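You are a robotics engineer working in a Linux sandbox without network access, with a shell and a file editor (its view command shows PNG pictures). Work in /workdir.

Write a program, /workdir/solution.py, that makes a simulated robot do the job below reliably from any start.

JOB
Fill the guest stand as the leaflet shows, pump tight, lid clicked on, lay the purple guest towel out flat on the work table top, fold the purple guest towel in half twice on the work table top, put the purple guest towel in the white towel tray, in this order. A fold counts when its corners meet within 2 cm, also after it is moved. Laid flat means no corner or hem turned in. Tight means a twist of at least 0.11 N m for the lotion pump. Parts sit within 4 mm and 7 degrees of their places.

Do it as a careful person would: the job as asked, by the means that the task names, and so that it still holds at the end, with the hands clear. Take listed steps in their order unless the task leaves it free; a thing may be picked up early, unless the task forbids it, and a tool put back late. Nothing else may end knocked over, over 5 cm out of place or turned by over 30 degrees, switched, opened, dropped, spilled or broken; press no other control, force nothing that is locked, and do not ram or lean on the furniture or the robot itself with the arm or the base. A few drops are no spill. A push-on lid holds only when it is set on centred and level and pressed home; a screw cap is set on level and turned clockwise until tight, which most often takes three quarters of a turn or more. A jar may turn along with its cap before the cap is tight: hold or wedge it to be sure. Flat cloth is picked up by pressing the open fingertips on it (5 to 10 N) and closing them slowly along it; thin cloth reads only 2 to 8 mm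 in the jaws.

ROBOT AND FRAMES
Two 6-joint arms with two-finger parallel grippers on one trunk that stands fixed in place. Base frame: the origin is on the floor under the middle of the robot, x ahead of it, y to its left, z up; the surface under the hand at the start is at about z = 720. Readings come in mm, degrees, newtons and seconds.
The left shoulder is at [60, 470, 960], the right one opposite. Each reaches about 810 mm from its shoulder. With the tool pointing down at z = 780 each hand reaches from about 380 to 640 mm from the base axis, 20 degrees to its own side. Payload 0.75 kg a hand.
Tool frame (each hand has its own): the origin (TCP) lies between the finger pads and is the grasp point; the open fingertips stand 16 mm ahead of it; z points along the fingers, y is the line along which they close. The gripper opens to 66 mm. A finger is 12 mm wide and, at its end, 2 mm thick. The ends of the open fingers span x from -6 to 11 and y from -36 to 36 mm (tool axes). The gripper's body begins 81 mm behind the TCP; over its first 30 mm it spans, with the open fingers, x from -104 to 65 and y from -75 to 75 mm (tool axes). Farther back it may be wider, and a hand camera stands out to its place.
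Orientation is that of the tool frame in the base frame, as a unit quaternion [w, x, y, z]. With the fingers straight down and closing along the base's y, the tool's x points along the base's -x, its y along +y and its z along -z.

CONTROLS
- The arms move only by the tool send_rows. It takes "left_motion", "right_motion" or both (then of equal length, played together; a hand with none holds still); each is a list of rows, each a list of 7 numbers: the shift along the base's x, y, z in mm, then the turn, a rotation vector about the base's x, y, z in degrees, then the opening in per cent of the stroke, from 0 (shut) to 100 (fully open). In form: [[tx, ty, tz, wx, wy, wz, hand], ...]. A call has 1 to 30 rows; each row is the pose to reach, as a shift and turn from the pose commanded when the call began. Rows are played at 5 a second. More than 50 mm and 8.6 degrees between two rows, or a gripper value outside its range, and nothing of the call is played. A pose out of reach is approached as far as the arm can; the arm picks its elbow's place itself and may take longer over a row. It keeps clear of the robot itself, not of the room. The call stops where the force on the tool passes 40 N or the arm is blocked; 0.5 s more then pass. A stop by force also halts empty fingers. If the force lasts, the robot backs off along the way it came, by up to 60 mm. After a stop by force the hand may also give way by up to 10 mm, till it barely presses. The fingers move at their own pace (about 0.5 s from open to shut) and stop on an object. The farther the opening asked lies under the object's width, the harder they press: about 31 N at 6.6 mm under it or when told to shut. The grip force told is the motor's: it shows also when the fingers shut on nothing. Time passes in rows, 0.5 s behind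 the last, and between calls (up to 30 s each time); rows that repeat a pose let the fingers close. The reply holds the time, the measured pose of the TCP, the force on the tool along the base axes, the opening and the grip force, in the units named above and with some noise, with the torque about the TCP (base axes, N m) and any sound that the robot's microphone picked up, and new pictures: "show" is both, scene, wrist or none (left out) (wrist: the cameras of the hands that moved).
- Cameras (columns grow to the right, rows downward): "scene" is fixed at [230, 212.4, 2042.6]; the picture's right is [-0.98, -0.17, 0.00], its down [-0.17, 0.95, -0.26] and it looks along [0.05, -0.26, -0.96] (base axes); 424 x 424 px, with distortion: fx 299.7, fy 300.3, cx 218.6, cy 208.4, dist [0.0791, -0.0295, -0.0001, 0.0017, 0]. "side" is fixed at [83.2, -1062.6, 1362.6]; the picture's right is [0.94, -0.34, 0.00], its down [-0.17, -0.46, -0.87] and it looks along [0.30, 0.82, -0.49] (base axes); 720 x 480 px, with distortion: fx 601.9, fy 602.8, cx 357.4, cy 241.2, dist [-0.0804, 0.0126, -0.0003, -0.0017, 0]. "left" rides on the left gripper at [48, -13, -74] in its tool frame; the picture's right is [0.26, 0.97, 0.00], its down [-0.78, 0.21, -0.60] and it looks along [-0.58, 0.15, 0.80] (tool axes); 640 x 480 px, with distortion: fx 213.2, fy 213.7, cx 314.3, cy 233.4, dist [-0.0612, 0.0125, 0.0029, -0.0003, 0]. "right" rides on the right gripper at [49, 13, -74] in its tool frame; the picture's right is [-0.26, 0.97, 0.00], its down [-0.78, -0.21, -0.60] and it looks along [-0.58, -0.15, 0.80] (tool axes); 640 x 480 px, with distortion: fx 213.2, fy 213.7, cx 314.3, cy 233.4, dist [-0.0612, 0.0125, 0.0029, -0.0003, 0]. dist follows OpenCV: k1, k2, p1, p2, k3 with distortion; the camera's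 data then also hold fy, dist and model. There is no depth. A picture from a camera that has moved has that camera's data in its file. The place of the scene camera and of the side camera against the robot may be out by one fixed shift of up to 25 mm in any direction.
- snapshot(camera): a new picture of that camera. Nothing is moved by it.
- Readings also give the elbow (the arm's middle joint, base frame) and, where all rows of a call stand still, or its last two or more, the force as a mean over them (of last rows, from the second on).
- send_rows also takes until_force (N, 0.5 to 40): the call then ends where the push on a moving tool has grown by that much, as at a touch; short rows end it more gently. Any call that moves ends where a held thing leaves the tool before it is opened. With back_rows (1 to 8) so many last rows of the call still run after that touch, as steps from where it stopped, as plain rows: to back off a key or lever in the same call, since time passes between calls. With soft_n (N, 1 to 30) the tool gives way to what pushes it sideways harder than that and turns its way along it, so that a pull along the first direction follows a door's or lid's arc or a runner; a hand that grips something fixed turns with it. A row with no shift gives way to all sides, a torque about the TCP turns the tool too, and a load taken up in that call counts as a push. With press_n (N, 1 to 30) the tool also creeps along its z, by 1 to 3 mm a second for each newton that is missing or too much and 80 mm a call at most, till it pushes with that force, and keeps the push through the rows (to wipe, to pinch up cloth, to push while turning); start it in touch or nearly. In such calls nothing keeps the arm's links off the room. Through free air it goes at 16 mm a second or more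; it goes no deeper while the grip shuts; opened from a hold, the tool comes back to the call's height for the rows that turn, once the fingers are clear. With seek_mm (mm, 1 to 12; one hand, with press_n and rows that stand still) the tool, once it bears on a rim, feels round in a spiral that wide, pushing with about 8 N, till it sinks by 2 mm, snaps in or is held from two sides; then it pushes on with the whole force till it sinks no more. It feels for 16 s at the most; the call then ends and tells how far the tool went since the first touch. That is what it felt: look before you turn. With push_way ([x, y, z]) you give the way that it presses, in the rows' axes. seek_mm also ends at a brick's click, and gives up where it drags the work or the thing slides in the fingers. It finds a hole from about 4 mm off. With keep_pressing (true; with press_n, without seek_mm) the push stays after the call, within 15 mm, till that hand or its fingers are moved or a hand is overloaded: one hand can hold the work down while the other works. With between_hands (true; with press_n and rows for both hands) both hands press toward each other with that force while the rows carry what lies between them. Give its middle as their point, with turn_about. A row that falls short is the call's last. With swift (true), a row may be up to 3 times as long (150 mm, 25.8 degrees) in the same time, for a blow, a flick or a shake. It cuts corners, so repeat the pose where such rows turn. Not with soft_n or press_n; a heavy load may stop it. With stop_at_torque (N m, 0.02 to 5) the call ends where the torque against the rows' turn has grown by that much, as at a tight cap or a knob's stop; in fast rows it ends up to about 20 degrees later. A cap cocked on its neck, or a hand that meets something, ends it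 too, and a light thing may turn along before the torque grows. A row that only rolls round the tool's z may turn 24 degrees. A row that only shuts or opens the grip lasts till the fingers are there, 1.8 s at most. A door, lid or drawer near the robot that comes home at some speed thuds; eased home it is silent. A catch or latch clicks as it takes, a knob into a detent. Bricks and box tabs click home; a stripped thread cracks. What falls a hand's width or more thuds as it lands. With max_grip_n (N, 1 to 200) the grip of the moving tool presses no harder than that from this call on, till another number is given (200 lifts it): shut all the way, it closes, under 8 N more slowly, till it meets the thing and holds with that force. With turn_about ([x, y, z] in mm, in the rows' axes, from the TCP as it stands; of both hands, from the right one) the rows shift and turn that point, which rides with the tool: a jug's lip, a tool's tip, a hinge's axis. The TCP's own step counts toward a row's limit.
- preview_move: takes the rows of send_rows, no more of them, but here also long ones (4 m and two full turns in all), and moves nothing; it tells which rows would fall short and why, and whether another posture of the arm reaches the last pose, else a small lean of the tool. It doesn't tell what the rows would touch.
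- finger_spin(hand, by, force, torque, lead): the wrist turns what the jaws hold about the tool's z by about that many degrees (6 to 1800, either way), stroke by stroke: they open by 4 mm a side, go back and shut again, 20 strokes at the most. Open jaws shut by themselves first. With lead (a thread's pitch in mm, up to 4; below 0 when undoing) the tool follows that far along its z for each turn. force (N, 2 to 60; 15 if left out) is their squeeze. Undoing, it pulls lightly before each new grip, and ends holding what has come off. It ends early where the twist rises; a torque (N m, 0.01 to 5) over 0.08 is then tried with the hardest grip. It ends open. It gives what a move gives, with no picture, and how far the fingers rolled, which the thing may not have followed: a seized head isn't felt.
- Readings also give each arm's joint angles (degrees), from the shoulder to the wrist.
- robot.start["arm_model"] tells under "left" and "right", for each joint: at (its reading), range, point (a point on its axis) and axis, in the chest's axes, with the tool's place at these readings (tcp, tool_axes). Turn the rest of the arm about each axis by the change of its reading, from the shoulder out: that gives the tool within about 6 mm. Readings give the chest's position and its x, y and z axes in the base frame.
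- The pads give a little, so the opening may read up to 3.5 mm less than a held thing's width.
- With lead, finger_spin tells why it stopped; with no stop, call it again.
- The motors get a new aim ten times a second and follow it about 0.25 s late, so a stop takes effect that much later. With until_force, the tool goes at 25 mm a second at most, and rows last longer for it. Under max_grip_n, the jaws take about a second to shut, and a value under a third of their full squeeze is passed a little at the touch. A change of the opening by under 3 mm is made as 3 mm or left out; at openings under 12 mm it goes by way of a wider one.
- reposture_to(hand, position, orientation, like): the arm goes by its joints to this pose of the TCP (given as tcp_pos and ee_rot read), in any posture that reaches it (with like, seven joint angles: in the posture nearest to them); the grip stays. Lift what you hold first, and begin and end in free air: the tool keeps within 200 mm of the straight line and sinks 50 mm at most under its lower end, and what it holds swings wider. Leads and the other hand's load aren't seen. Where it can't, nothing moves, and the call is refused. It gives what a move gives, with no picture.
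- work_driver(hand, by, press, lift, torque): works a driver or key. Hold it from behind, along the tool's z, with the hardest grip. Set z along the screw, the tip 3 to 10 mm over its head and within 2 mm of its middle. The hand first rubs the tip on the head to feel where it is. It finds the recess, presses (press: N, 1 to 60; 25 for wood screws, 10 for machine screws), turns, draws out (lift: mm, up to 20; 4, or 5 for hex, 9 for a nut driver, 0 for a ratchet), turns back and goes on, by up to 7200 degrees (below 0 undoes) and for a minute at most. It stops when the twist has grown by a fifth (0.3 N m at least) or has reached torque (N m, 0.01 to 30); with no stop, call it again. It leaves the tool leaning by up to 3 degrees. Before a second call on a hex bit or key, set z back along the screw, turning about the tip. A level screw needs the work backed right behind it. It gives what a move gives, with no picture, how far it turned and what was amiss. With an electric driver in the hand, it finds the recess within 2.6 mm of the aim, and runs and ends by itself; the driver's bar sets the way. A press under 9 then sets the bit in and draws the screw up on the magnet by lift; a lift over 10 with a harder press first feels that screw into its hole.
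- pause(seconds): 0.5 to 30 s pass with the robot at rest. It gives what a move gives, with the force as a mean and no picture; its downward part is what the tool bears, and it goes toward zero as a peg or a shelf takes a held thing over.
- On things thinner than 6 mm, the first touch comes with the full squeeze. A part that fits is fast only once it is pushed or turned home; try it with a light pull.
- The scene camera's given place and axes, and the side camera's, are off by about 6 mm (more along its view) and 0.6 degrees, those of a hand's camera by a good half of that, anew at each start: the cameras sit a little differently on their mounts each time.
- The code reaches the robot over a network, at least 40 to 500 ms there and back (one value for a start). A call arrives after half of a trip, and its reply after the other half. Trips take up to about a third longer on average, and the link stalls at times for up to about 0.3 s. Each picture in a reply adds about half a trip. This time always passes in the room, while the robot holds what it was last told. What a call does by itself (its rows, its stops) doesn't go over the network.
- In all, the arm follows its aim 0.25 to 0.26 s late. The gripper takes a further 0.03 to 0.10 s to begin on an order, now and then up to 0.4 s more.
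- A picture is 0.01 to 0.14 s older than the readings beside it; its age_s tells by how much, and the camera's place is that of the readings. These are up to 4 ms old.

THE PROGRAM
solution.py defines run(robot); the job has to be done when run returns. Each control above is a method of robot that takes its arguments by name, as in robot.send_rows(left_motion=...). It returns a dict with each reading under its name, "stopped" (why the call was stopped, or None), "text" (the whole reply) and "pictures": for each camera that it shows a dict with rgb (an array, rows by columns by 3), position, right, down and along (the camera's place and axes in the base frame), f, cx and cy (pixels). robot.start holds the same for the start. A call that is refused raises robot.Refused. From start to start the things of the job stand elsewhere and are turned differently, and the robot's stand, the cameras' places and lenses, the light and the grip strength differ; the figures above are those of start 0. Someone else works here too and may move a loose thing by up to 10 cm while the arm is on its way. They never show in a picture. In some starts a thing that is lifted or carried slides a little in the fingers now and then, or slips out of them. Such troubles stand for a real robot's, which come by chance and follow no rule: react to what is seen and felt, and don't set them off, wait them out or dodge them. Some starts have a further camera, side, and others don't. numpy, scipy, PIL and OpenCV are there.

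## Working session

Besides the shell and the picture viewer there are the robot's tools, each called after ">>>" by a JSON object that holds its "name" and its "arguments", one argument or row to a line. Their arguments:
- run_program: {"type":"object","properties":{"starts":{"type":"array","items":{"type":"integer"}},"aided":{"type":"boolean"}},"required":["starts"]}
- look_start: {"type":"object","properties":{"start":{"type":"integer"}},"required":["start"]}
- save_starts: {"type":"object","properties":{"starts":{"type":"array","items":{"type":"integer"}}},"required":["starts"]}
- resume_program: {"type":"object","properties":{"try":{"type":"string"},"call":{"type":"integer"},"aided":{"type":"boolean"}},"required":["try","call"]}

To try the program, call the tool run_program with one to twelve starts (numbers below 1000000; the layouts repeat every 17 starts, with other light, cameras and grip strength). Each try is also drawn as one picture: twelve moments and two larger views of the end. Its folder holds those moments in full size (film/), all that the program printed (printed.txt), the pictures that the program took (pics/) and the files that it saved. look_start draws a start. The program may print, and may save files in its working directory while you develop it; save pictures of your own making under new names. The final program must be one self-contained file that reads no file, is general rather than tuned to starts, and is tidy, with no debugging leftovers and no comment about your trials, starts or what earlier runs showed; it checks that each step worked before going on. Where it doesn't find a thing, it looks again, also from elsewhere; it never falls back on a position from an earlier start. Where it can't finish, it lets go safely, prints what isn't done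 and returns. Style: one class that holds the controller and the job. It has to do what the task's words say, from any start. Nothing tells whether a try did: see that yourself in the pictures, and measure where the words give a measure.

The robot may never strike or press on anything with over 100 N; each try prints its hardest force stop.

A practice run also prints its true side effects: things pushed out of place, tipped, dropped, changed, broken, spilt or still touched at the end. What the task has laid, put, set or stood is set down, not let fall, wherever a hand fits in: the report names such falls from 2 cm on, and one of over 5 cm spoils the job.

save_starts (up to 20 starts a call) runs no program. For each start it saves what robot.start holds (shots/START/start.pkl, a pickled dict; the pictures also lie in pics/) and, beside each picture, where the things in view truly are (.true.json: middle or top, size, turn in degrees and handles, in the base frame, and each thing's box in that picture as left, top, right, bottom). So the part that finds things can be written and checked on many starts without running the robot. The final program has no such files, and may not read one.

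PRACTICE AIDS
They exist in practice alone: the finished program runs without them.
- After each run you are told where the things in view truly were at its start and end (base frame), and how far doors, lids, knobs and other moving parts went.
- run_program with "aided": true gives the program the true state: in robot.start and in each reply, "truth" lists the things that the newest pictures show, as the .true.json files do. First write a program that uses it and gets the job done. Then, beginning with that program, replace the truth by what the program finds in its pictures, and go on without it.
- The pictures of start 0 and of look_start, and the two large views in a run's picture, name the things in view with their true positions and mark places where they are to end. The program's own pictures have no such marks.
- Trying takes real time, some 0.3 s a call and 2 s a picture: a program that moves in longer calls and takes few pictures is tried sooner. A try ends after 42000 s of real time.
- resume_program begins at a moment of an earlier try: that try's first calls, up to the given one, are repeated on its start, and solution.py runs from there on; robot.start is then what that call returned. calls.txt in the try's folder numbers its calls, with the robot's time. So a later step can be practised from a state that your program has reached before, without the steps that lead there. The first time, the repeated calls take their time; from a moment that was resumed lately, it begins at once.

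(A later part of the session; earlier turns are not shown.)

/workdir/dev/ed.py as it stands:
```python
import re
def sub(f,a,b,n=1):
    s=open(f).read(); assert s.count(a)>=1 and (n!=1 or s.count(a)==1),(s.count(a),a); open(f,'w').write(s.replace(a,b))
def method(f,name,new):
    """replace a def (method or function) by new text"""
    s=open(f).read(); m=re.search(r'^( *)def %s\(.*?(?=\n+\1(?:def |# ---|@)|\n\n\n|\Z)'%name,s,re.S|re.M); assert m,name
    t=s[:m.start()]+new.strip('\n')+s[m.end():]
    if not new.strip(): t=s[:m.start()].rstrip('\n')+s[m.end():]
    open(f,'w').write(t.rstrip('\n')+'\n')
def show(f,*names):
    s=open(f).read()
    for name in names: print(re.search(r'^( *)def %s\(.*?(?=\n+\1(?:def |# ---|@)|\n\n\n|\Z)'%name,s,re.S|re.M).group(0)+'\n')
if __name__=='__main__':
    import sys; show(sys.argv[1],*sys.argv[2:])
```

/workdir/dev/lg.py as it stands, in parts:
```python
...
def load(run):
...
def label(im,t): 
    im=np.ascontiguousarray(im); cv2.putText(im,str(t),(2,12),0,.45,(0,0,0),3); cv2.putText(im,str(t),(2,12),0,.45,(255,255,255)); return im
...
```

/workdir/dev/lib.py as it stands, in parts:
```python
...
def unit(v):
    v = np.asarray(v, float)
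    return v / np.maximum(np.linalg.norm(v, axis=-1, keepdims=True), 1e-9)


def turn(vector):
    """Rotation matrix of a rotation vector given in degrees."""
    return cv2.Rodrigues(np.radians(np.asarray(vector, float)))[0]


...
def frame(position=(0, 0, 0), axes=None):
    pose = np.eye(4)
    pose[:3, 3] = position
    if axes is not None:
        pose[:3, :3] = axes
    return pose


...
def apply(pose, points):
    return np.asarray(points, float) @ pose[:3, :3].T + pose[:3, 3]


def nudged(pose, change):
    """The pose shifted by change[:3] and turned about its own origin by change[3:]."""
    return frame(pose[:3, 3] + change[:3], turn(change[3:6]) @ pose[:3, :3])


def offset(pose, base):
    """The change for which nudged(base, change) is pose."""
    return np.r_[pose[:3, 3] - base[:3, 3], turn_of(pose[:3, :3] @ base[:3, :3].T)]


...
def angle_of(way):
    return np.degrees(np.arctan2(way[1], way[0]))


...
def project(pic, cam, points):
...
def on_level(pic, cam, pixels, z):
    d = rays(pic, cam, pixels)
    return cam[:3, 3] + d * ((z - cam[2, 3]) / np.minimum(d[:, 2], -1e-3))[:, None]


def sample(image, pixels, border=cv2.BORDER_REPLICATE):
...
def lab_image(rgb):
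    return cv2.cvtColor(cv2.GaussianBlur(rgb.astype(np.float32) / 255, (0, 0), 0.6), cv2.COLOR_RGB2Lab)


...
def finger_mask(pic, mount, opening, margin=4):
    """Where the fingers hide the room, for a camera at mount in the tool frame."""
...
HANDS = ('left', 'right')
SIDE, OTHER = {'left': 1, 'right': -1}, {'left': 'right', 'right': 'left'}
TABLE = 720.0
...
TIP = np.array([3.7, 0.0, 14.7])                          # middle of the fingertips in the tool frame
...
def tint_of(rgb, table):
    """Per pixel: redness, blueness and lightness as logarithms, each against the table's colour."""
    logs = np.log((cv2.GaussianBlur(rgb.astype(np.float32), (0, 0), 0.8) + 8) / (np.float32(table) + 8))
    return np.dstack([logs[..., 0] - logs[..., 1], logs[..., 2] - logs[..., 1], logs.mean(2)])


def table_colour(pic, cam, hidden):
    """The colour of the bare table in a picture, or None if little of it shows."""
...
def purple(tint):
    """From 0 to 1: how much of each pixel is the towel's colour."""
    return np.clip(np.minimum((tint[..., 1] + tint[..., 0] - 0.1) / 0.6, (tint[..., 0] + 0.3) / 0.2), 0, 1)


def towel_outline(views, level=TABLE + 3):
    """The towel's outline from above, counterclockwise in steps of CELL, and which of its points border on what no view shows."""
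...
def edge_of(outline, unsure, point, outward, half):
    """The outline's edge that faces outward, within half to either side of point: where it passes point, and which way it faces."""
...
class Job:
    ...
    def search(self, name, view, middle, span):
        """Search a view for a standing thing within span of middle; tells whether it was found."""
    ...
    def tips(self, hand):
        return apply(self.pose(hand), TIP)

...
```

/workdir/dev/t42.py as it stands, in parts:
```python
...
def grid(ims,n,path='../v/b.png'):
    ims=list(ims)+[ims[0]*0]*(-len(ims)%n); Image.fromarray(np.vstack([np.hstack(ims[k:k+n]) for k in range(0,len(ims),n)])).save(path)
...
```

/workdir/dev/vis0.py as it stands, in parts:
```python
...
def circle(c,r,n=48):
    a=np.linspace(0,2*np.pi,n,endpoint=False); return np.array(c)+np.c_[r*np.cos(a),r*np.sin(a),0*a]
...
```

View /workdir/v/b.png

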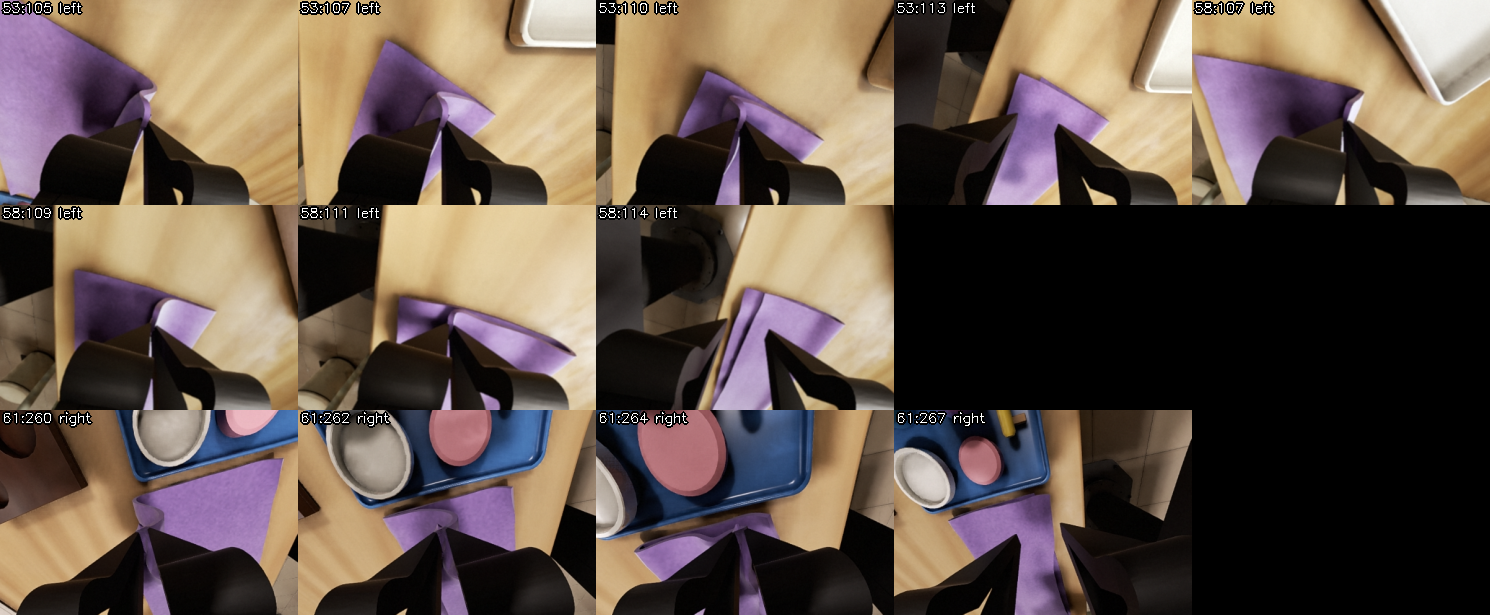

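```bash
cd /workdir/dev; cat lg.py; cat t42.py | head -20; ls ../runs/053_start23/pics 2>/dev/null | wc -l; ls ../runs/054_start36/pics | wc -l; nproc; free -g | head -2
```

```text
from lib import *
from dv import show,sheet,pickle,json,glob,Image,bundle,marks
def load(run):
    d=f'/workdir/runs/{run}'; L=pickle.load(open(d+'/log.pkl','rb'))
    F={c:sorted(glob.glob(f'{d}/pics/*_{c}.png'),key=lambda f:int(f.split('/')[-1].split('_')[0])) for c in('left','right','scene','side')}
    n={c:sum(1 for l in L['log'] if c in l['reply']['pictures']) for c in F}; F={c:F[c][len(F[c])-n[c]:] for c in F}
    for l in L['log']:
        for c,p in l['reply']['pictures'].items(): p['rgb']=np.array(Image.open(F[c].pop(0)).convert('RGB'))
    for v in L['views']:
        ls=[l for l in L['log'][:v['call']] if v['hand'] in l['reply']['pictures']]
        v['pic']=(ls[-1]['reply'] if ls else L['start'])['pictures'][v['hand']]
    return L
def view_of(L,v):
    h=v['hand']; m=finger_mask(v['pic'],L['mount'][h],v['gap']); return SimpleNamespace(pic=v['pic'],cam=v['cam'],lab=lab_image(v['pic']['rgb']),hidden=m,covered=m,hand=h,tint=tint_of(v['pic']['rgb'],L['table'][h]))
def closeup(pic,cam,c,S,n=250,up=(0,0,1)):
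    a=unit(c-cam[:3,3]); r=unit(np.cross(a,up)); dn=np.cross(a,r)
    g=np.linspace(-S,S,n); P=c+g[None,:,None]*r+g[:,None,None]*dn
    return cv2.remap(pic['rgb'],project(pic,cam,P).astype(np.float32),None,cv2.INTER_CUBIC)
def label(im,t): 
    im=np.ascontiguousarray(im); cv2.putText(im,str(t),(2,12),0,.45,(0,0,0),3); cv2.putText(im,str(t),(2,12),0,.45,(255,255,255)); return im
NAMES={'mug':'tooth mug','flask':'lotion flask','pot':'cotton wool pot','dish':'round soap dish','soap':'round rose soap','pump':'lotion pump','lid':'wooden pot lid','brush':'guest toothbrush','towel':'purple guest towel','stand':'guest stand','blue tray':'toiletries tray','white tray':'white towel tray'}
def shot(s):
    r=SimpleNamespace(start=pickle.load(open(f'/workdir/shots/{s}/start.pkl','rb'))); T={}
    r.snapshot=lambda camera:r.start
    for f in glob.glob(f'/workdir/shots/{s}/**/*.true.json',recursive=True):
        j=json.load(open(f))
        for t in (j if isinstance(j,list) else j['things']): T[t['name']]=t
    return Job(r),T
def to_est(J,T,board='blue tray'):
    t=T[NAMES[board]]; return J.board(board)@inverse(board_pose([*t['centre'][:2],t['yaw']+90]))
from lg import *
import sys
def grid(ims,n,path='../v/b.png'):
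    ims=list(ims)+[ims[0]*0]*(-len(ims)%n); Image.fromarray(np.vstack([np.hstack(ims[k:k+n]) for k in range(0,len(ims),n)])).save(path)
if __name__=='__main__':
    L=load('019_start4'); ims=[label(v['pic']['rgb'],v['call']) for v in L['views'][-5:-3]]
    L=load('019_start10'); V=[v for v in L['views'] if v['load']=='brush']; print(len(V))
    ims+=[label(v['pic']['rgb'],v['call']) for v in V[:4]+V[-1:]+L['views'][-4:-2]]
    grid([cv2.resize(i,None,fx=.8,fy=.8,interpolation=cv2.INTER_AREA) for i in ims],3)
402
432
2
               total        used        free      shared  buff/cache   available
Mem:               3           0           3           0           0           3
```

```bash
cd /workdir/dev; mkdir -p ../data; cat > ex.py <<'E'
"""extract all wrist views from the first fold on: python ex.py 053 ... -> ../data/<run>.pkl"""
from lg import *
import sys,re,os
def rd(r,h):
    w,x,y,z=r[h+'_ee_rot']; return frame(r[h+'_tcp_pos'],Rotation.from_quat([x,y,z,w]).as_matrix())
for n in sys.argv[1:]:
  for d in sorted(glob.glob(f'../runs/{n}_*')):
    T=open(d+'/log.txt').read().splitlines(); tops=[l for l in T if l.startswith('top')]
    if not tops or not os.path.exists(d+'/pics'): continue
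    first=int(re.search(r'(\d+) \(\d+\)',tops[0]).group(1))-4
    L=pickle.load(open(d+'/log.pkl','rb')); out=[]; c=None
    F={h:sorted(glob.glob(f'{d}/pics/*_{h}.png'),key=lambda f:int(f.split('/')[-1].split('_')[0])) for h in HANDS}
    F={h:F[h][len(F[h])-sum(1 for l in L['log'] if h in l['reply']['pictures']):] for h in F}; last=L['start']
    for k,l in enumerate(L['log'],1):
        r=l['reply']; last=r if 'left_ee_rot' in r else last
        for t in r.get('truth') or []:
            if t['name']=='purple guest towel': c=np.array(t['own_corners'])
        for h in HANDS:
            if h not in r['pictures']: continue
            f=F[h].pop(0)
            if k<first: continue
            v=min((v for v in L['views'] if v['hand']==h),key=lambda v:abs(v['call']-k)); r0=next(x['reply'] for x in L['log'][:v['call']][::-1] if h+'_ee_rot' in x['reply'])
            pose=nudged(rd(last,h),offset(v['pose'],rd(r0,h)))
            out.append(dict(call=k,hand=h,png=open(f,'rb').read(),pic=r['pictures'][h],pose=pose,mount=L['mount'][h],gap=last[h+'_opening'],table=L['table'][h],c=c,tray=v['boards']['white tray']))
    pickle.dump((T,out),open(f'../data/{d[8:]}.pkl','wb')); print(d[8:],len(out),end='; ')
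E
python ex.py 053 054 055; cat > dd.py <<'E'
from t42 import *
import re,io,os
np.set_printoptions(suppress=True,linewidth=200,precision=1)
def runs(*ns):
    for n in ns:
        for f in sorted(glob.glob(f'../data/{n}*.pkl')): yield (f[8:11]+':'+f[17:-4],*pickle.load(open(f,'rb')))
def V(v):
    pic=dict(v['pic'],rgb=np.array(Image.open(io.BytesIO(v['png'])).convert('RGB'))); m=finger_mask(pic,v['mount'],v['gap']); cam=v['pose']@v['mount']; col=table_colour(pic,cam,m)
    return SimpleNamespace(pic=pic,cam=cam,lab=lab_image(pic['rgb']),hidden=m,covered=m,hand=v['hand'],tint=tint_of(pic['rgb'],v['table'] if col is None else col),c=v['c'],tips=apply(v['pose'],TIP),call=v['call'],pose=v['pose'])
def at(D,hand,call): return V([v for v in D if v['hand']==hand and v['call']<=call][-1])
def after(D,hand,call): return V([v for v in D if v['hand']==hand and v['call']>call][0])
def callof(l): return int(re.search(r'(\d+) \(\d+\)',l).group(1))
def cof(l): return np.array(eval(re.findall(r'\) (\[\[.*?\]\])',l)[0]),float)
def folds1(T):
    for i,l in enumerate(T):
        if l.startswith('NOTE deep'):
            dn=[x for x in T[i:i+12] if x.startswith('down')]
            if not dn: continue
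            t0=[x for x in T[:i] if x.startswith('top')][-1]; t1=[x for x in T[i:] if x.startswith('top')][0]; t=cof(t0); k=np.argsort(-t[:,2]); top,bot=k[:2],k[2:]
            top=top[np.argsort(t[top,1])]; bot=bot[np.argsort(t[bot,1])]
            yield i,[bot[0],top[0],top[1],bot[1]],callof(t0),callof(t1),callof(dn[0]),[float(v) for v in re.findall(r'-?[\d.]+',l)]
E
cat > t89.py <<'E'
from dd import *
rows=[]
for name,T,D in runs('053','054','055'):
    for i,o,k0,k1,k2,deep in folds1(T):
        for hand,top,bot,dp in (('left',o[2],o[3],deep[0]),('right',o[1],o[0],deep[1])):
            row=[]
            for v in (at(D,hand,k0),at(D,hand,k1),at(D,hand,k2),after(D,hand,k2)):
                left=unit(v.c[o[3],:2]-v.c[o[0],:2]); out=np.array([left[1],-left[0]]); aside=SIDE[hand]*left; p=v.c[bot,:2]
                ol,un=towel_outline([v]); near=edge_of(ol,un,p-30*aside,-out,22); ol2,un2=towel_outline([v],TABLE+8)
                sel=~un2&((ol2-p)@aside>-40); far=np.sort((ol2[sel]-p)@out)[-4]; nr=(near[0]-p)@out if near else np.nan
                row+=[(v.tips[:2]-p)@out,nr,far]
            e=(v.c[top,:2]-p)@out; rows.append([e,dp]+row); print(name,hand[0],'e %3.0f deep %3.0f'%(e,dp),*['| %3.0f %3.0f %3.0f'%tuple(row[k:k+3]) for k in (0,3,6,9)])
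pickle.dump(rows,open('/tmp/rows.pkl','wb')); R=np.array(rows); R=R[~np.isnan(R).any(1)]
print(R.mean(0),R.std(0),np.round(np.corrcoef(R.T)[0]*100),sep='\n')
E
python t89.py
```

```text
053_start19 24; 053_start21 54; 053_start23 24; 053_start25 108; 053_start27 25; 053_start28 53; 053_start30 24; 053_start31 62; 053_start32 24; 054_start34 28; 054_start35 28; 054_start36 29; 054_start37 28; 054_start38 29; 054_start39 28; 054_start41 28; 054_start42 28; 054_start43 28; 054_start45 30; 055_start46 96; 055_start47 96; 055_start48 93; 055_start49 96; 055_start51 46; 055_start52 101; 055_start53 91; 055_start54 48; 055_start57 48; 055_start58 32; 055_start61 85; 053:19 l e  -3 deep   1 | 153 -17 171 |  67 -12 124 |  33 -10 121 |  15 -11 125
053:19 r e   2 deep  15 | 155  -6 173 |  75  -3 134 |  37  -0 127 |   2   7 136
053:21 l e  -2 deep  12 | 149  -7 171 |  72  -6 133 |  29  -3 127 |  -6  -5 132
053:21 r e   4 deep   9 | 151 -13 173 |  68 nan 236 |  25 nan 122 |  -2  -2 130
053:23 l e   6 deep  -2 | 164  -7 179 |  74  -3 134 |  21  -2 124 | -18  -2 134
053:23 r e   4 deep   4 | 151 -14 160 |  63 -10 128 |  16 nan 113 |  -8  -1 137
053:25 l e  -0 deep  11 | 153  -6 165 |  71  -5 134 |  27  -4 117 | -17  -4 127
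053:25 r e  -6 deep  15 | 144 -15 161 |  64 -12 125 |  24 nan 122 |   2  -6 127
053:27 l e   6 deep  17 | 149  -8 168 |  74  -4 149 |  34  -3 130 |   3  -1 133
053:27 r e  13 deep  10 | 147  -5 170 |  76  -3 146 |  41  -1 126 |  -3  -0 132
053:28 l e  -6 deep  12 | 153  -9 170 |  71  -4 138 |  29  -3 130 |  -2  -6 138
053:28 r e   9 deep  11 | 164  -8 160 |  75  -3 144 |  29 nan 124 |   6   0 132
053:30 l e  22 deep  23 | 148  -8 171 |  74  -5 153 |  42  -5 139 |   9  -6 143
053:30 r e  15 deep  12 | 162  -7 165 |  84  -2 149 |  29  -4 130 |   0  -0 132
053:31 l e  -2 deep   1 | 154  -8 157 |  70  -5 132 |  35  -4 134 |   4  -1 137
053:31 r e  -8 deep   9 | 145 -20 158 |  57 -16 121 |  15 nan 125 | -15 -19 125
053:32 l e   1 deep  11 | 154  -6 169 |  76  -4 136 |  32  -2 139 |  -2  -0 138
053:32 r e   1 deep  16 | 162  -5 174 |  79  -3 151 |  33 nan 135 |   5  -1 135
054:34 l e   3 deep  16 | 151  -6 177 |  77  -2 139 |  35   1 137 |   2   2 140
054:34 r e   3 deep  15 | 150  -9 173 |  73  -6 147 |  35 nan 133 |  -0   2 135
054:35 l e -15 deep   8 | 163  -4 172 |  75  -2 137 |  28  -3 125 |  -2  -8 131
054:35 r e  -5 deep  -3 | 169  -0 179 |  82   3 138 |  46   3 142 |  26   8 152
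054:36 l e  13 deep   6 | 165  -3 184 |  71  -2 148 |  31   0 127 |  -8  -0 146
054:36 r e  -2 deep   7 | 156  -5 170 |  82  -1 133 |  38   2 133 |   9   5 137
054:37 l e   5 deep  14 | 156  -4 168 |  79  -4 135 |  31  -2 137 |  -0   2 144
054:37 r e  -1 deep  16 | 154 -10 167 |  76  -7 143 |  30 nan 137 |  -5  -6 132
054:38 l e   0 deep  16 | 147  -6 171 |  73  -3 144 |  34   0 139 |  -4  -2 132
054:38 r e  -2 deep  13 | 150  -7 174 |  76 nan 249 |  34 nan 133 |  -0  -1 136
054:39 l e   1 deep  13 | 150  -8 169 |  70  -5 142 |  33  -1 140 |   1   0 138
054:39 r e   8 deep  13 | 152 -11 171 |  74  -6 143 |  33 nan 132 |  -2  -5 129
054:41 l e   2 deep  -6 | 174   1 189 |  72   3 146 |  27   4 129 |  -5   7 144
054:41 r e   3 deep  14 | 143 -16 158 |  70 -13 125 |  29 nan 128 | -16 -16 118
054:42 l e  -4 deep  15 | 152  -6 176 |  77  -3 138 |  31  -1 129 |  -3  -4 138
054:42 r e   6 deep  16 | 152  -4 174 |  79  -2 148 |  35 nan 131 |   2   0 132
054:43 l e   0 deep  15 | 152  -5 169 |  70  -3 137 |  32  -1 134 |  -4  -4 135
054:43 r e   1 deep  -0 | 168  -3 181 |  86  -1 141 |  44   2 138 |  17   8 142
054:45 l e  -2 deep  10 | 154  -5 175 |  71  -3 135 |  28  -3 139 |  -4  -0 140
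054:45 r e  10 deep  -5 | 171  -6 188 |  73  -2 151 |  24 nan 123 |  -7   2 142
055:46 l e  -5 deep  -3 | 168  -9 184 |  71  -5 130 |  38  -2 139 |   7  -2 135
055:46 r e  -3 deep  14 | 151  -7 167 |  73  -4 129 |  30 nan 120 |  -1  -0 139
055:47 l e  -3 deep   8 | 157  -8 181 |  69  -5 138 |  29  -5 137 |  -3  -4 137
055:47 r e  -2 deep   4 | 152 -11 174 |  66  -6 133 |  23 nan 121 |  -7  -1 131
055:48 l e  10 deep  12 | 151  -6 168 |  75  -4 133 |  28  -2 126 |  -5  -1 131
055:48 r e  -7 deep  17 | 145 -13 160 |  67 -10 127 |  22 nan 126 |  -5  -7 136
055:49 l e   5 deep  -4 | 167  -9 188 |  72  -5 151 |  21  -4 117 |  -6  -3 138
055:49 r e  -3 deep  14 | 147 -11 167 |  70  -8 141 |  27 nan 134 |  -4  -2 131
055:51 l e   3 deep  15 | 153  -3 171 |  78  -1 139 |  34   1 138 |   1   1 136
055:51 r e   2 deep  11 | 153 -11 167 |  74  -5 144 |  32 nan 135 |  -2  -2 134
055:52 l e  -7 deep  11 | 151  -8 163 |  68  -6 134 |  23  -5 131 | -11  -6 133
055:52 r e   1 deep  11 | 150 -10 189 |  66  -6 135 |  27  -2 127 |  -4  -1 132
055:53 l e -25 deep   9 | 163  -1 178 |  77   1 139 |  44   3 128 |  10 -21 124
055:53 r e  -3 deep  15 | 143 -14 187 |  68  -9 129 |  24 nan 119 |  -5  -6 137
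055:54 l e  -7 deep  11 | 148  -8 170 |  70  -5 132 |  25 nan 132 | -11  -8 131
055:54 r e   4 deep  11 | 148 -11 171 |  71  -6 135 |  30 nan 127 |  -1  -1 134
055:57 l e  13 deep  -4 | 164  -9 187 |  69  -5 149 |  28  -1 124 | -12  -2 145
055:57 r e  11 deep  15 | 152  -5 171 |  78  -1 150 |  38 nan 129 |   5   1 134
055:58 l e  23 deep   9 | 171   9 194 |  86   7 158 |  43   5 136 |   6   6 159
055:58 r e   1 deep  15 | 144  -9 166 |  72  -7 140 |  32 nan 121 |   1  -6 124
055:61 l e   0 deep  10 | 154  -7 178 |  71  -4 136 |  35  -3 134 |   1  -2 135
055:61 r e -19 deep  17 | 141 -12 154 |  66  -8 129 |  21 nan 121 |  -6 -17 127
[  1.7   8.6 156.9  -5.8 174.8  74.3  -3.2 139.4  32.7  -1.6 131.3  -0.2  -1.4 137. ]
[9.  7.1 7.4 3.8 8.3 5.  3.2 7.2 6.2 2.9 6.5 8.7 5.5 6.9]
[100.  14.   1.  15.  17.  22.  11.  62.   3.   5.   1. -16.  49.  49.]
```

```bash
cd /workdir/dev; cat > t90.py <<'E'
"""lays: which true corners were held (L long, S short, D diagonal, ? not corners) and how open it lay after"""
import sys,glob,re,numpy as np
for n in sys.argv[1:]:
  for d in sorted(glob.glob(f'../runs/{n}_*')):
    out=[]
    for l in open(d+'/log.txt'):
        if l.startswith('  length'): out.append('[%.0f]'%float(l.split()[1]))
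        if l.startswith('seen'): out.append(re.search(r'\]\] ([\d.]+)',l).group(1).replace('0.','.'))
        if l.startswith('NOTE deep'): out.append('F1')
        if l.startswith('DATA hung') or l.startswith('NOTE undo'): out.append('|| OUT')
        if l.startswith(('FOLDED','TRAY')): out.append(l[0]+l.split()[2][:-2])
        if 'other arm' in l and 'STOP' in l: out.append('ARM')
    print(d.split('start')[1],*out)
E
python t90.py 055
```

```text
46 .3 [395] .5 [366] .47 [357] .99 F1 .51 F40 T42 || OUT .38 [398] .45 ARM .48 [349] .4
47 .3 [411] .5 [267] .83 .83 [403] .46 [266] .89 [306] .64 [310] .83 [273] .94 [358] .97 [362] .98 F1 .52 F13 T12 || OUT .34 [300] .52 .22 [273] .62 .62
48 .3 [300] .71 [348] .98 [351] .99 F1 .52 F27 T24 || OUT .36 [395] .55 [268] .5 [403] .47
49 .3 [276] .53 .66 .66 .33 [377] .44 [293] .87 .21 .37 [294] .71 [361] .97 F1 .52 F15 T20 || OUT .45 .45 [334] .45 [271] .56 [341] .81
50 ARM
51 .3 [299] .77 [343] .84 [350] .95 [363] .99 F1 .52 F13 T10
52 .3 [396] .48 [326] .89 [349] 1.0 F1 .51 F15 T18 || OUT .33 [403] .54 [276] .59 [398] .53
53 .3 [320] .86 [297] .81 [369] .99 F1 .51 F27 T21 || OUT .37 .37 [297] .78 [280] 1.0 [349] 1.0
54 .3 [401] .48 [338] .99 F1 .52 F15 T14
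57 .3 [411] .47 [356] .99 F1 .53 F25 T34
58 .3 [407] .51 [283] .96 [376] .99 F1 .52 F30
61 .3 [407] .48 .25 [396] .47 [271] .84 [284] .63 [279] .96 [363] .98 [369] .97 F1 .51 F22 T16 || OUT .49 [303] .83 .75 .75 .3 .3
```

```bash
cd /workdir/dev; cat > t91.py <<'E'
from dd import *
ims=[]
for name,T,D in runs('055'):
    for l in T:
        if l.startswith('VIEW '+sys.argv[1]+' '):
            w=l.split(' ',5); v=at(D,w[2],int(w[4])); c=np.array(eval(w[5]),float); m=c.mean(0)+[15,15 if w[1][0]=='t' or w[2]=='right' else -15,0]
            g=np.linspace(60,-60,240); P=np.stack(np.broadcast_arrays(m[0]+g[:,None],m[1]+g[None],m[2]),-1)
            im=cv2.remap(v.pic['rgb'],project(v.pic,v.cam,P).astype(np.float32),None,cv2.INTER_CUBIC)
            for p,col in zip(on_level(v.pic,v.cam,project(v.pic,v.cam,c),m[2]),[(255,0,0),(0,255,0),(0,255,255),(255,255,255)]): cv2.circle(im,(int(120-2*(p[1]-m[1])),int(120-2*(p[0]-m[0]))),2,col,-1)
            ims.append(label(im,name[4:]+' '+w[3]))
grid(ims[:30],6)
E
python t91.py table
```

```text
(no output)
```

View /workdir/v/b.png

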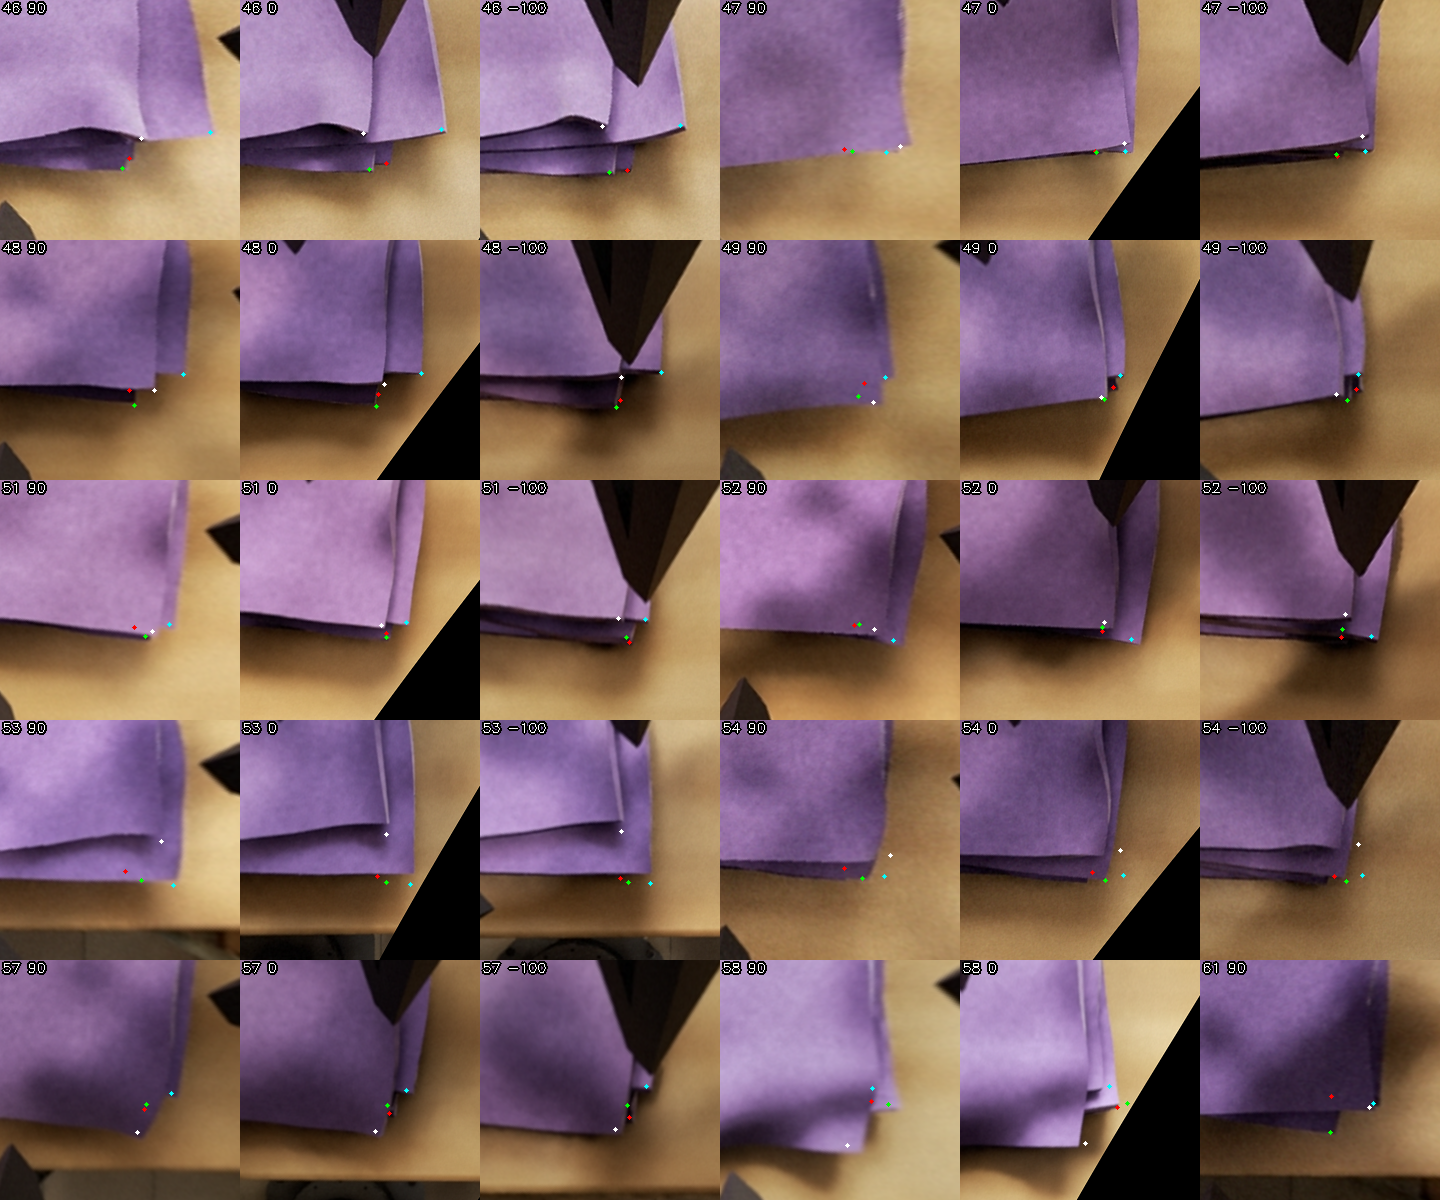

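```bash
cd /workdir/dev; cat > t92.py <<'E'
from dd import *
f=lambda v:' '.join('%3.0f,%3.0f'%tuple(p[:2]) for p in np.atleast_2d(v)); sp=lambda c:max(np.linalg.norm((a-b)[:2]) for a in c for b in c); rows=[]
for n in sys.argv[1:]:
 for d in sorted(glob.glob(f'../runs/{n}_*')):
    T=open(d+'/log.txt').read().splitlines(); F=list(folds1(T))
    for (i,o,k0,k1,k2,deep),nx in zip(F,[x[0] for x in F[1:]]+[None]):
        S=T[i:nx]; j=next((j for j,l in enumerate(S) if l.startswith('FOLDED')),None)
        if j is None: continue
        c=cof([l for l in S[:j] if l.startswith('seen')][-1])[o,:2]; left=unit(c[3]-c[0]); ax=np.array([[left[1],-left[0]],left]); c=c@ax.T
        g=cof(S[j])[o,:2]@ax.T; gaps=[l.split()[1] for l in S[:j] if l.startswith('  closed')]; tr=[l.split()[2] for l in S if l.startswith('TRAY')]
        short=float([l for l in S[:j] if l.startswith('NOTE short')][-1].split()[-1])
        rows.append([*(c[1]-c[0]),*(c[2]-c[3]),*(g[1]-g[0]),*(g[2]-g[3]),*(g[2:].mean(0)-g[:2].mean(0)),short]); print(n,d.split('start')[1],'R,L',f([c[1]-c[0],c[2]-c[3]]),'| B-A C-D flap',f(np.reshape(rows[-1][4:10],(3,2))),'short %2.0f | %2.0f'%(short,sp(g)),*tr,gaps)
R=np.array(rows); print(R.mean(0),np.median(R,0),R.std(0),sep='\n'); print(np.polyfit(R[:,3],R[:,7],1),np.polyfit(R[:,10],R[:,9],1))
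E
python t92.py 054 055
```

```text
054 34 R,L   3, -1   3,-13 | B-A C-D flap   0, -2   1, -6  -0, -6 short  2 | 10 11.0 ['6.4']
054 35 R,L  -5, -8 -15,-19 | B-A C-D flap  -5, -7 -10,  6  -6,  1 short  5 | 13 12.0 ['6.5']
054 36 R,L  -2,  3  13,-18 | B-A C-D flap  -4,  2  16,-11  -3, -0 short  3 | 19 25.0 ['6.8']
054 37 R,L  -1,  6   5,-19 | B-A C-D flap  -3,  5   7, -9   6, -2 short  7 | 14 29.0 ['7.0']
054 38 R,L  -2, -7   0, -9 | B-A C-D flap  -3, -6   1,-11   4,-10 short  1 | 19 20.0 ['6.7']
054 39 R,L   8,  2   1,-21 | B-A C-D flap   4,  0  -1,  2   8, -1 short  6 | 10 9.0 ['5.3']
054 41 R,L   3, -2   2,-11 | B-A C-D flap  -5, -3   7, -7   4, -0 short  9 | 10 15.0 ['6.5']
054 42 R,L   6,-13  -4,-15 | B-A C-D flap   3,-11  -3, -5   1,-10 short  9 | 18 15.0 ['6.4']
054 43 R,L   1, -8   0,-15 | B-A C-D flap  -1, -8  -5, -2  -5,  3 short 10 |  8 11.0 ['6.0']
054 45 R,L  10, -5  -2,-18 | B-A C-D flap   9, -7  -3, -2  -3,-11 short  1 | 15 15.0 ['6.2']
055 46 R,L  -3, -2  -5, -6 | B-A C-D flap  -3,  9   2,-37  18,-12 short  0 | 40 42.0 ['4.8', '4.4', '6.5']
055 47 R,L  -2,  2  -4,-14 | B-A C-D flap  -1,  2  -4, -6   0, -9 short  2 | 13 12.0 ['6.7']
055 48 R,L  -6, -0   7,-15 | B-A C-D flap  -6,  2   6,-20  10,-11 short  3 | 27 24.0 ['7.3']
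055 49 R,L  -4,  7   7, -9 | B-A C-D flap  -5,  6  10,-11   3,  1 short  5 | 15 20.0 ['10.5']
055 51 R,L   1,  2   3, -9 | B-A C-D flap  -2,  2   3,-13   5, -1 short 11 | 13 10.0 ['6.3']
055 52 R,L   1, -4  -9, -9 | B-A C-D flap   2,  0  -7,-14  -0, -8 short  2 | 15 18.0 ['7.4']
055 53 R,L  -3, -5 -23, -7 | B-A C-D flap  -3, -4 -23,-13   9, -6 short 10 | 27 21.0 ['7.7']
055 54 R,L   2, -6 -10,-12 | B-A C-D flap  -4, -6 -12, -4   6, -9 short  3 | 15 14.0 ['6.2']
055 57 R,L   7,  0  13,-16 | B-A C-D flap   4,  1  20,-14  -1, -1 short  4 | 25 34.0 ['6.6']
055 58 R,L   2, -0  24,  2 | B-A C-D flap   0,  1  26,-16  -3, 16 short 18 | 30 ['8.3']
055 61 R,L -19,  7   0,-12 | B-A C-D flap -16,  7   1, -6   6,-10 short  6 | 22 16.0 ['6.9']
[ -0.1  -1.6   0.3 -12.6  -1.9  -0.8   1.6  -9.5   2.8  -4.1   5.6]
[  0.7  -0.9   0.5 -12.9  -2.6   0.2   0.6  -8.6   2.7  -6.    5. ]
[ 5.9  5.1  9.9  5.3  4.9  5.2 10.7  8.6  5.6  6.5  4.3]
[ -0.9 -21.3] [  1.1 -10.4]
```

```bash
cd /workdir/dev; grep -n -A12 "^def tint_of" things.py shapes.py | cut -d- -f3- | head -16; cat > st.py <<'E'
from dd import *
def layer_corners(view, point, axes, level, thr=0.016, dbg=None):
    """The corners of the folded towel's layers that show from above point; axes are the ways of their two edges."""
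    steps = np.arange(-45, 70, 0.5)
    points = point + steps[:, None, None] * axes[0] + steps[None, :, None] * axes[1]
    pixels = project(view.pic, view.cam, np.dstack([points, np.full(points.shape[:2], level)]))
    shown = sample(1 - view.hidden, pixels, cv2.BORDER_CONSTANT)
    cloth = sample(purple(view.tint), pixels)
    light = sample(np.log(view.pic['rgb'].mean(2, dtype=np.float32) + 25), pixels)
    light = cv2.GaussianBlur(light, (0, 0), 1) - cv2.GaussianBlur(light, (0, 0), 4)
    near = cv2.dilate(cloth, np.ones((5, 5), np.uint8)) > 0.5
    runs = []
    for way in (0, 1):
        slopes = [np.moveaxis(np.gradient(image, axis=way) * shown, way, 0) for image in (light / thr, cloth / 0.12)]
        slopes[0] *= np.moveaxis(near, way, 0)
        edge = np.max([np.abs(cv2.blur(s, (5, 1))) for s in slopes], 0)
        edge = np.clip(2 * edge - 1, 0, 1) * (edge >= cv2.dilate(edge, np.ones((5, 1), np.uint8)))
        edge = cv2.dilate(edge, np.ones((3, 1), np.uint8))
        run = np.zeros_like(edge)
        for k in range(len(steps) - 2, -1, -1):
            ahead = cv2.dilate(run[:, k + 1], np.ones((3, 1), np.uint8))[:, 0] if k % 3 == 0 else run[:, k + 1]
            run[:, k] = (ahead + 0.5) * (0.4 + 0.6 * edge[:, k] ** 0.3)
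        runs.append(np.moveaxis(np.roll(run, -2, 1), 0, way))
    if dbg is not None: dbg += [pixels, runs]
    found = ((np.minimum(*runs) > 3) & (np.maximum(*runs) > 12)).astype(np.uint8)
    count, labels = cv2.connectedComponents(found)
    return np.array([points[labels == k].mean(0) for k in range(1, count)]).reshape(-1, 2)
sp=lambda c:cdist(c[:,:2],c[:,:2]).max(initial=0)
def samples(tags):
  for name,T,D in runs('055'):
    for l in T:
        if l.startswith('AXIS'): ang=float(l.split()[2])
        w=l.split(' ',5)
        if w[0]=='VIEW' and w[1] in tags and w[3]=='0':
            v=at(D,w[2],int(w[4])); c=np.array(eval(w[5]),float)
            if w[1][0]=='f': ang=angle_of(c[3]-c[0]); c=c[:2] if w[2]=='right' else c[2:]
            left=turn([0,0,ang])[:2,0]; ax=np.array([[left[1],-left[0]],left*(-1 if w[1][0]=='f' and w[2]=='left' else 1)])
            yield name[4:]+' '+w[1],v,c,ax
if __name__=='__main__':
    ims=[]
    for name,v,c,ax in samples(sys.argv[1].split(',')):
        dbg=[]; p=c[:,:2].mean(0); z=c[:,2].mean(); cs=layer_corners(v,p,ax,z,dbg=dbg); im=sample(v.pic['rgb'],dbg[0]).copy()
        im[(dbg[1][0]>3)&(np.indices(im.shape[:2])[1]%4==0)]=(255,255,0); im[(dbg[1][1]>3)&(np.indices(im.shape[:2])[0]%4==0)]=(0,255,255)
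        for q in cs: cv2.circle(im,tuple(((q-p)@ax.T*2+90).astype(int)[::-1].tolist()),5,(255,0,0),2)
        ims.append(label(im[::-1,::-1],'%s %.0f / %.0f'%(name,sp(cs),sp(c)))); print(name,'%.0f/%.0f'%(sp(cs),sp(c)),end='; ')
    grid(ims[:24],6)
E
python st.py table,tray
```

```text
shapes.py:5:def tint_of(rgb, table):
    """Per pixel: redness, blueness and lightness as logarithms, each against the table's colour."""
    logs = np.log((cv2.GaussianBlur(rgb.astype(np.float32), (0, 0), 0.8) + 8) / (np.float32(table) + 8))
    return np.dstack([logs[..., 0] - logs[..., 1], logs[..., 2] - logs[..., 1], logs.mean(2)])


def table_colour(pic, cam, hidden):
    """The colour of the bare table in a picture, or None if little of it shows."""
    x, y = np.meshgrid(np.arange(260, 780, 8.0), np.arange(-560, 420, 8.0))
    pixels = project(pic, cam, np.stack([x, y, TABLE + 0 * x], -1)).reshape(-1, 2)
    colours = sample(pic['rgb'], pixels)[sample(1 - hidden, pixels, cv2.BORDER_CONSTANT) > 0].astype(float)
    red, green, blue = colours.T
    colours = colours[(red > 1.05 * green) & (green > 1.12 * blue) & (green > 70) & (red < 1.5 * green)]
46 table 71/40; 46 tray 75/42; 47 table 44/13; 47 tray 8/12; 48 table 69/27; 48 tray 58/24; 49 table 48/15; 49 tray 38/20; 51 table 66/13; 51 tray 30/10; 52 table 75/15; 52 tray 10/18; 53 table 58/27; 53 tray 73/21; 54 table 75/15; 54 tray 54/14; 57 table 28/25; 57 tray 38/34; 58 table 31/30; 61 table 86/22; 61 tray 15/16; 
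```

View /workdir/v/b.png

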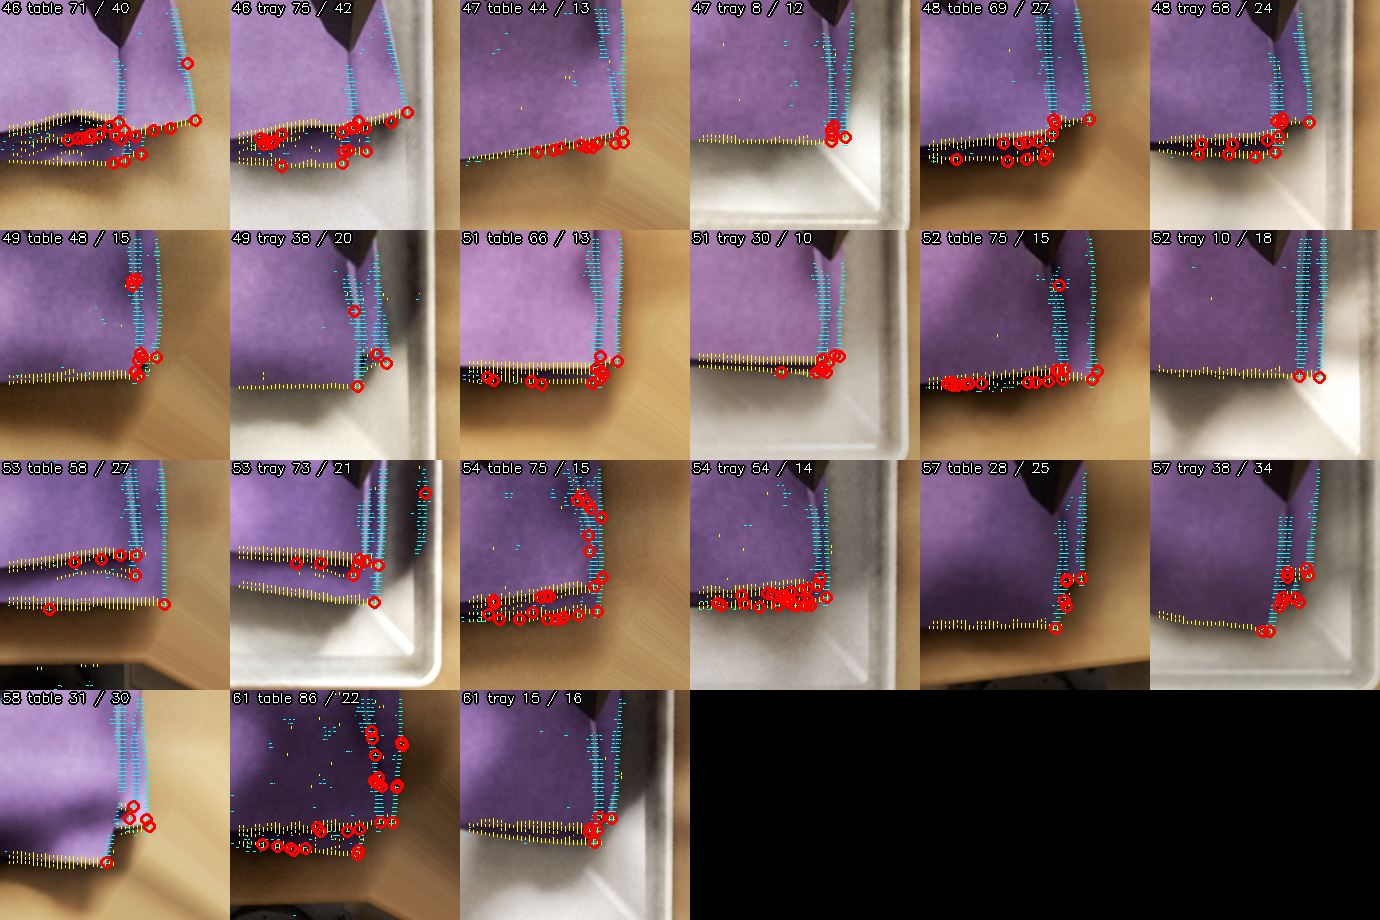

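```bash
cd /workdir/dev; cat > /tmp/p2.py <<'E'
from ed import *
method('st.py','layer_corners','''
def layer_corners(view, point, axes, level, dbg=None):
    """The corners of the folded towel's layers that show from above point: the ends of sharp edges that run along the axes."""
    steps = np.arange(-45, 70, 0.5)
    points = point + steps[:, None, None] * axes[0] + steps[None, :, None] * axes[1]
    pixels = project(view.pic, view.cam, np.dstack([points, np.full(points.shape[:2], level)]))
    shown = sample(1 - view.hidden, pixels, cv2.BORDER_CONSTANT) > 0
    cloth = cv2.morphologyEx((shown & (sample(purple(view.tint), pixels) > 0.5)).astype(np.uint8), cv2.MORPH_OPEN, np.ones((5, 5), np.uint8))
    image = sample(np.sqrt(view.pic['rgb'].astype(np.float32) + 20), pixels)
    image = cv2.GaussianBlur(image, (0, 0), 1.3) - cv2.GaussianBlur(image, (0, 0), 5)
    runs = []
    for way in (0, 1):
        slope = np.linalg.norm(cv2.GaussianBlur(np.gradient(image.swapaxes(0, way), axis=0), (7, 1), 0), axis=2)
        inside, visible = cloth.swapaxes(0, way), shown.swapaxes(0, way)
        edge = (slope > K * np.median(slope[inside > 0])) & (slope >= cv2.dilate(slope, np.ones((7, 1), np.uint8))) & \\
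            (slope > 0.35 * cv2.dilate(slope, np.ones((19, 1), np.uint8))) & visible & (cv2.dilate(inside, np.ones((9, 9), np.uint8)) > 0)
        edge = cv2.dilate(edge.astype(np.uint8), np.ones((3, 1), np.uint8))
        run = np.zeros_like(slope)
        for k in range(len(steps) - 2, -1, -1):
            run[:, k] = (cv2.dilate(run[:, k + 1], np.ones((1 + 2 * (k % 2), 1), np.uint8))[:, 0] + 0.5) * (0.6 + 0.4 * edge[:, k])
        runs.append(run.swapaxes(0, way).copy())
    if dbg is not None: dbg += [pixels, runs]
    around = [cv2.dilate(run, np.ones((9, 9), np.uint8)) for run in runs]
    return np.concatenate([points[(runs[k] > 14) & (runs[k] >= around[k]) & (around[1 - k] > 2.5)] + 1.5 * axes[1 - k] for k in (0, 1)])
K=float(os.environ.get('K',4.5))


''')
E
sed -i 's/^sp=lambda/\n\n\nsp=lambda/' st.py; PYTHONPATH=. python /tmp/p2.py; python st.py tables,trays; echo; python st.py table,tray
```

```text
46 tables 43/42; 46 trays 46/41; 47 tables 8/12; 47 trays 13/12; 48 tables 28/26; 48 trays 26/25; 49 tables 44/14; 49 trays 23/20; 51 tables 20/12; 51 trays 15/11; 52 tables 19/15; 52 trays 12/18; 53 tables 29/25; 53 trays 23/21; 54 tables 52/14; 54 trays 11/14; 57 tables 28/25; 57 trays 38/33; 61 tables 25/21; 61 trays 14/16; 
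46 table 42/40; 46 tray 46/42; 47 table 6/13; 47 tray 9/12; 48 table 31/27; 48 tray 24/24; 49 table 15/15; 49 tray 39/20; 51 table 15/13; 51 tray 12/10; 52 table 17/15; 52 tray 13/18; 53 table 30/27; 53 tray 23/21; 54 table 19/15; 54 tray 16/14; 57 table 28/25; 57 tray 38/34; 58 table 34/30; 61 table 25/22; 61 tray 18/16; 
```

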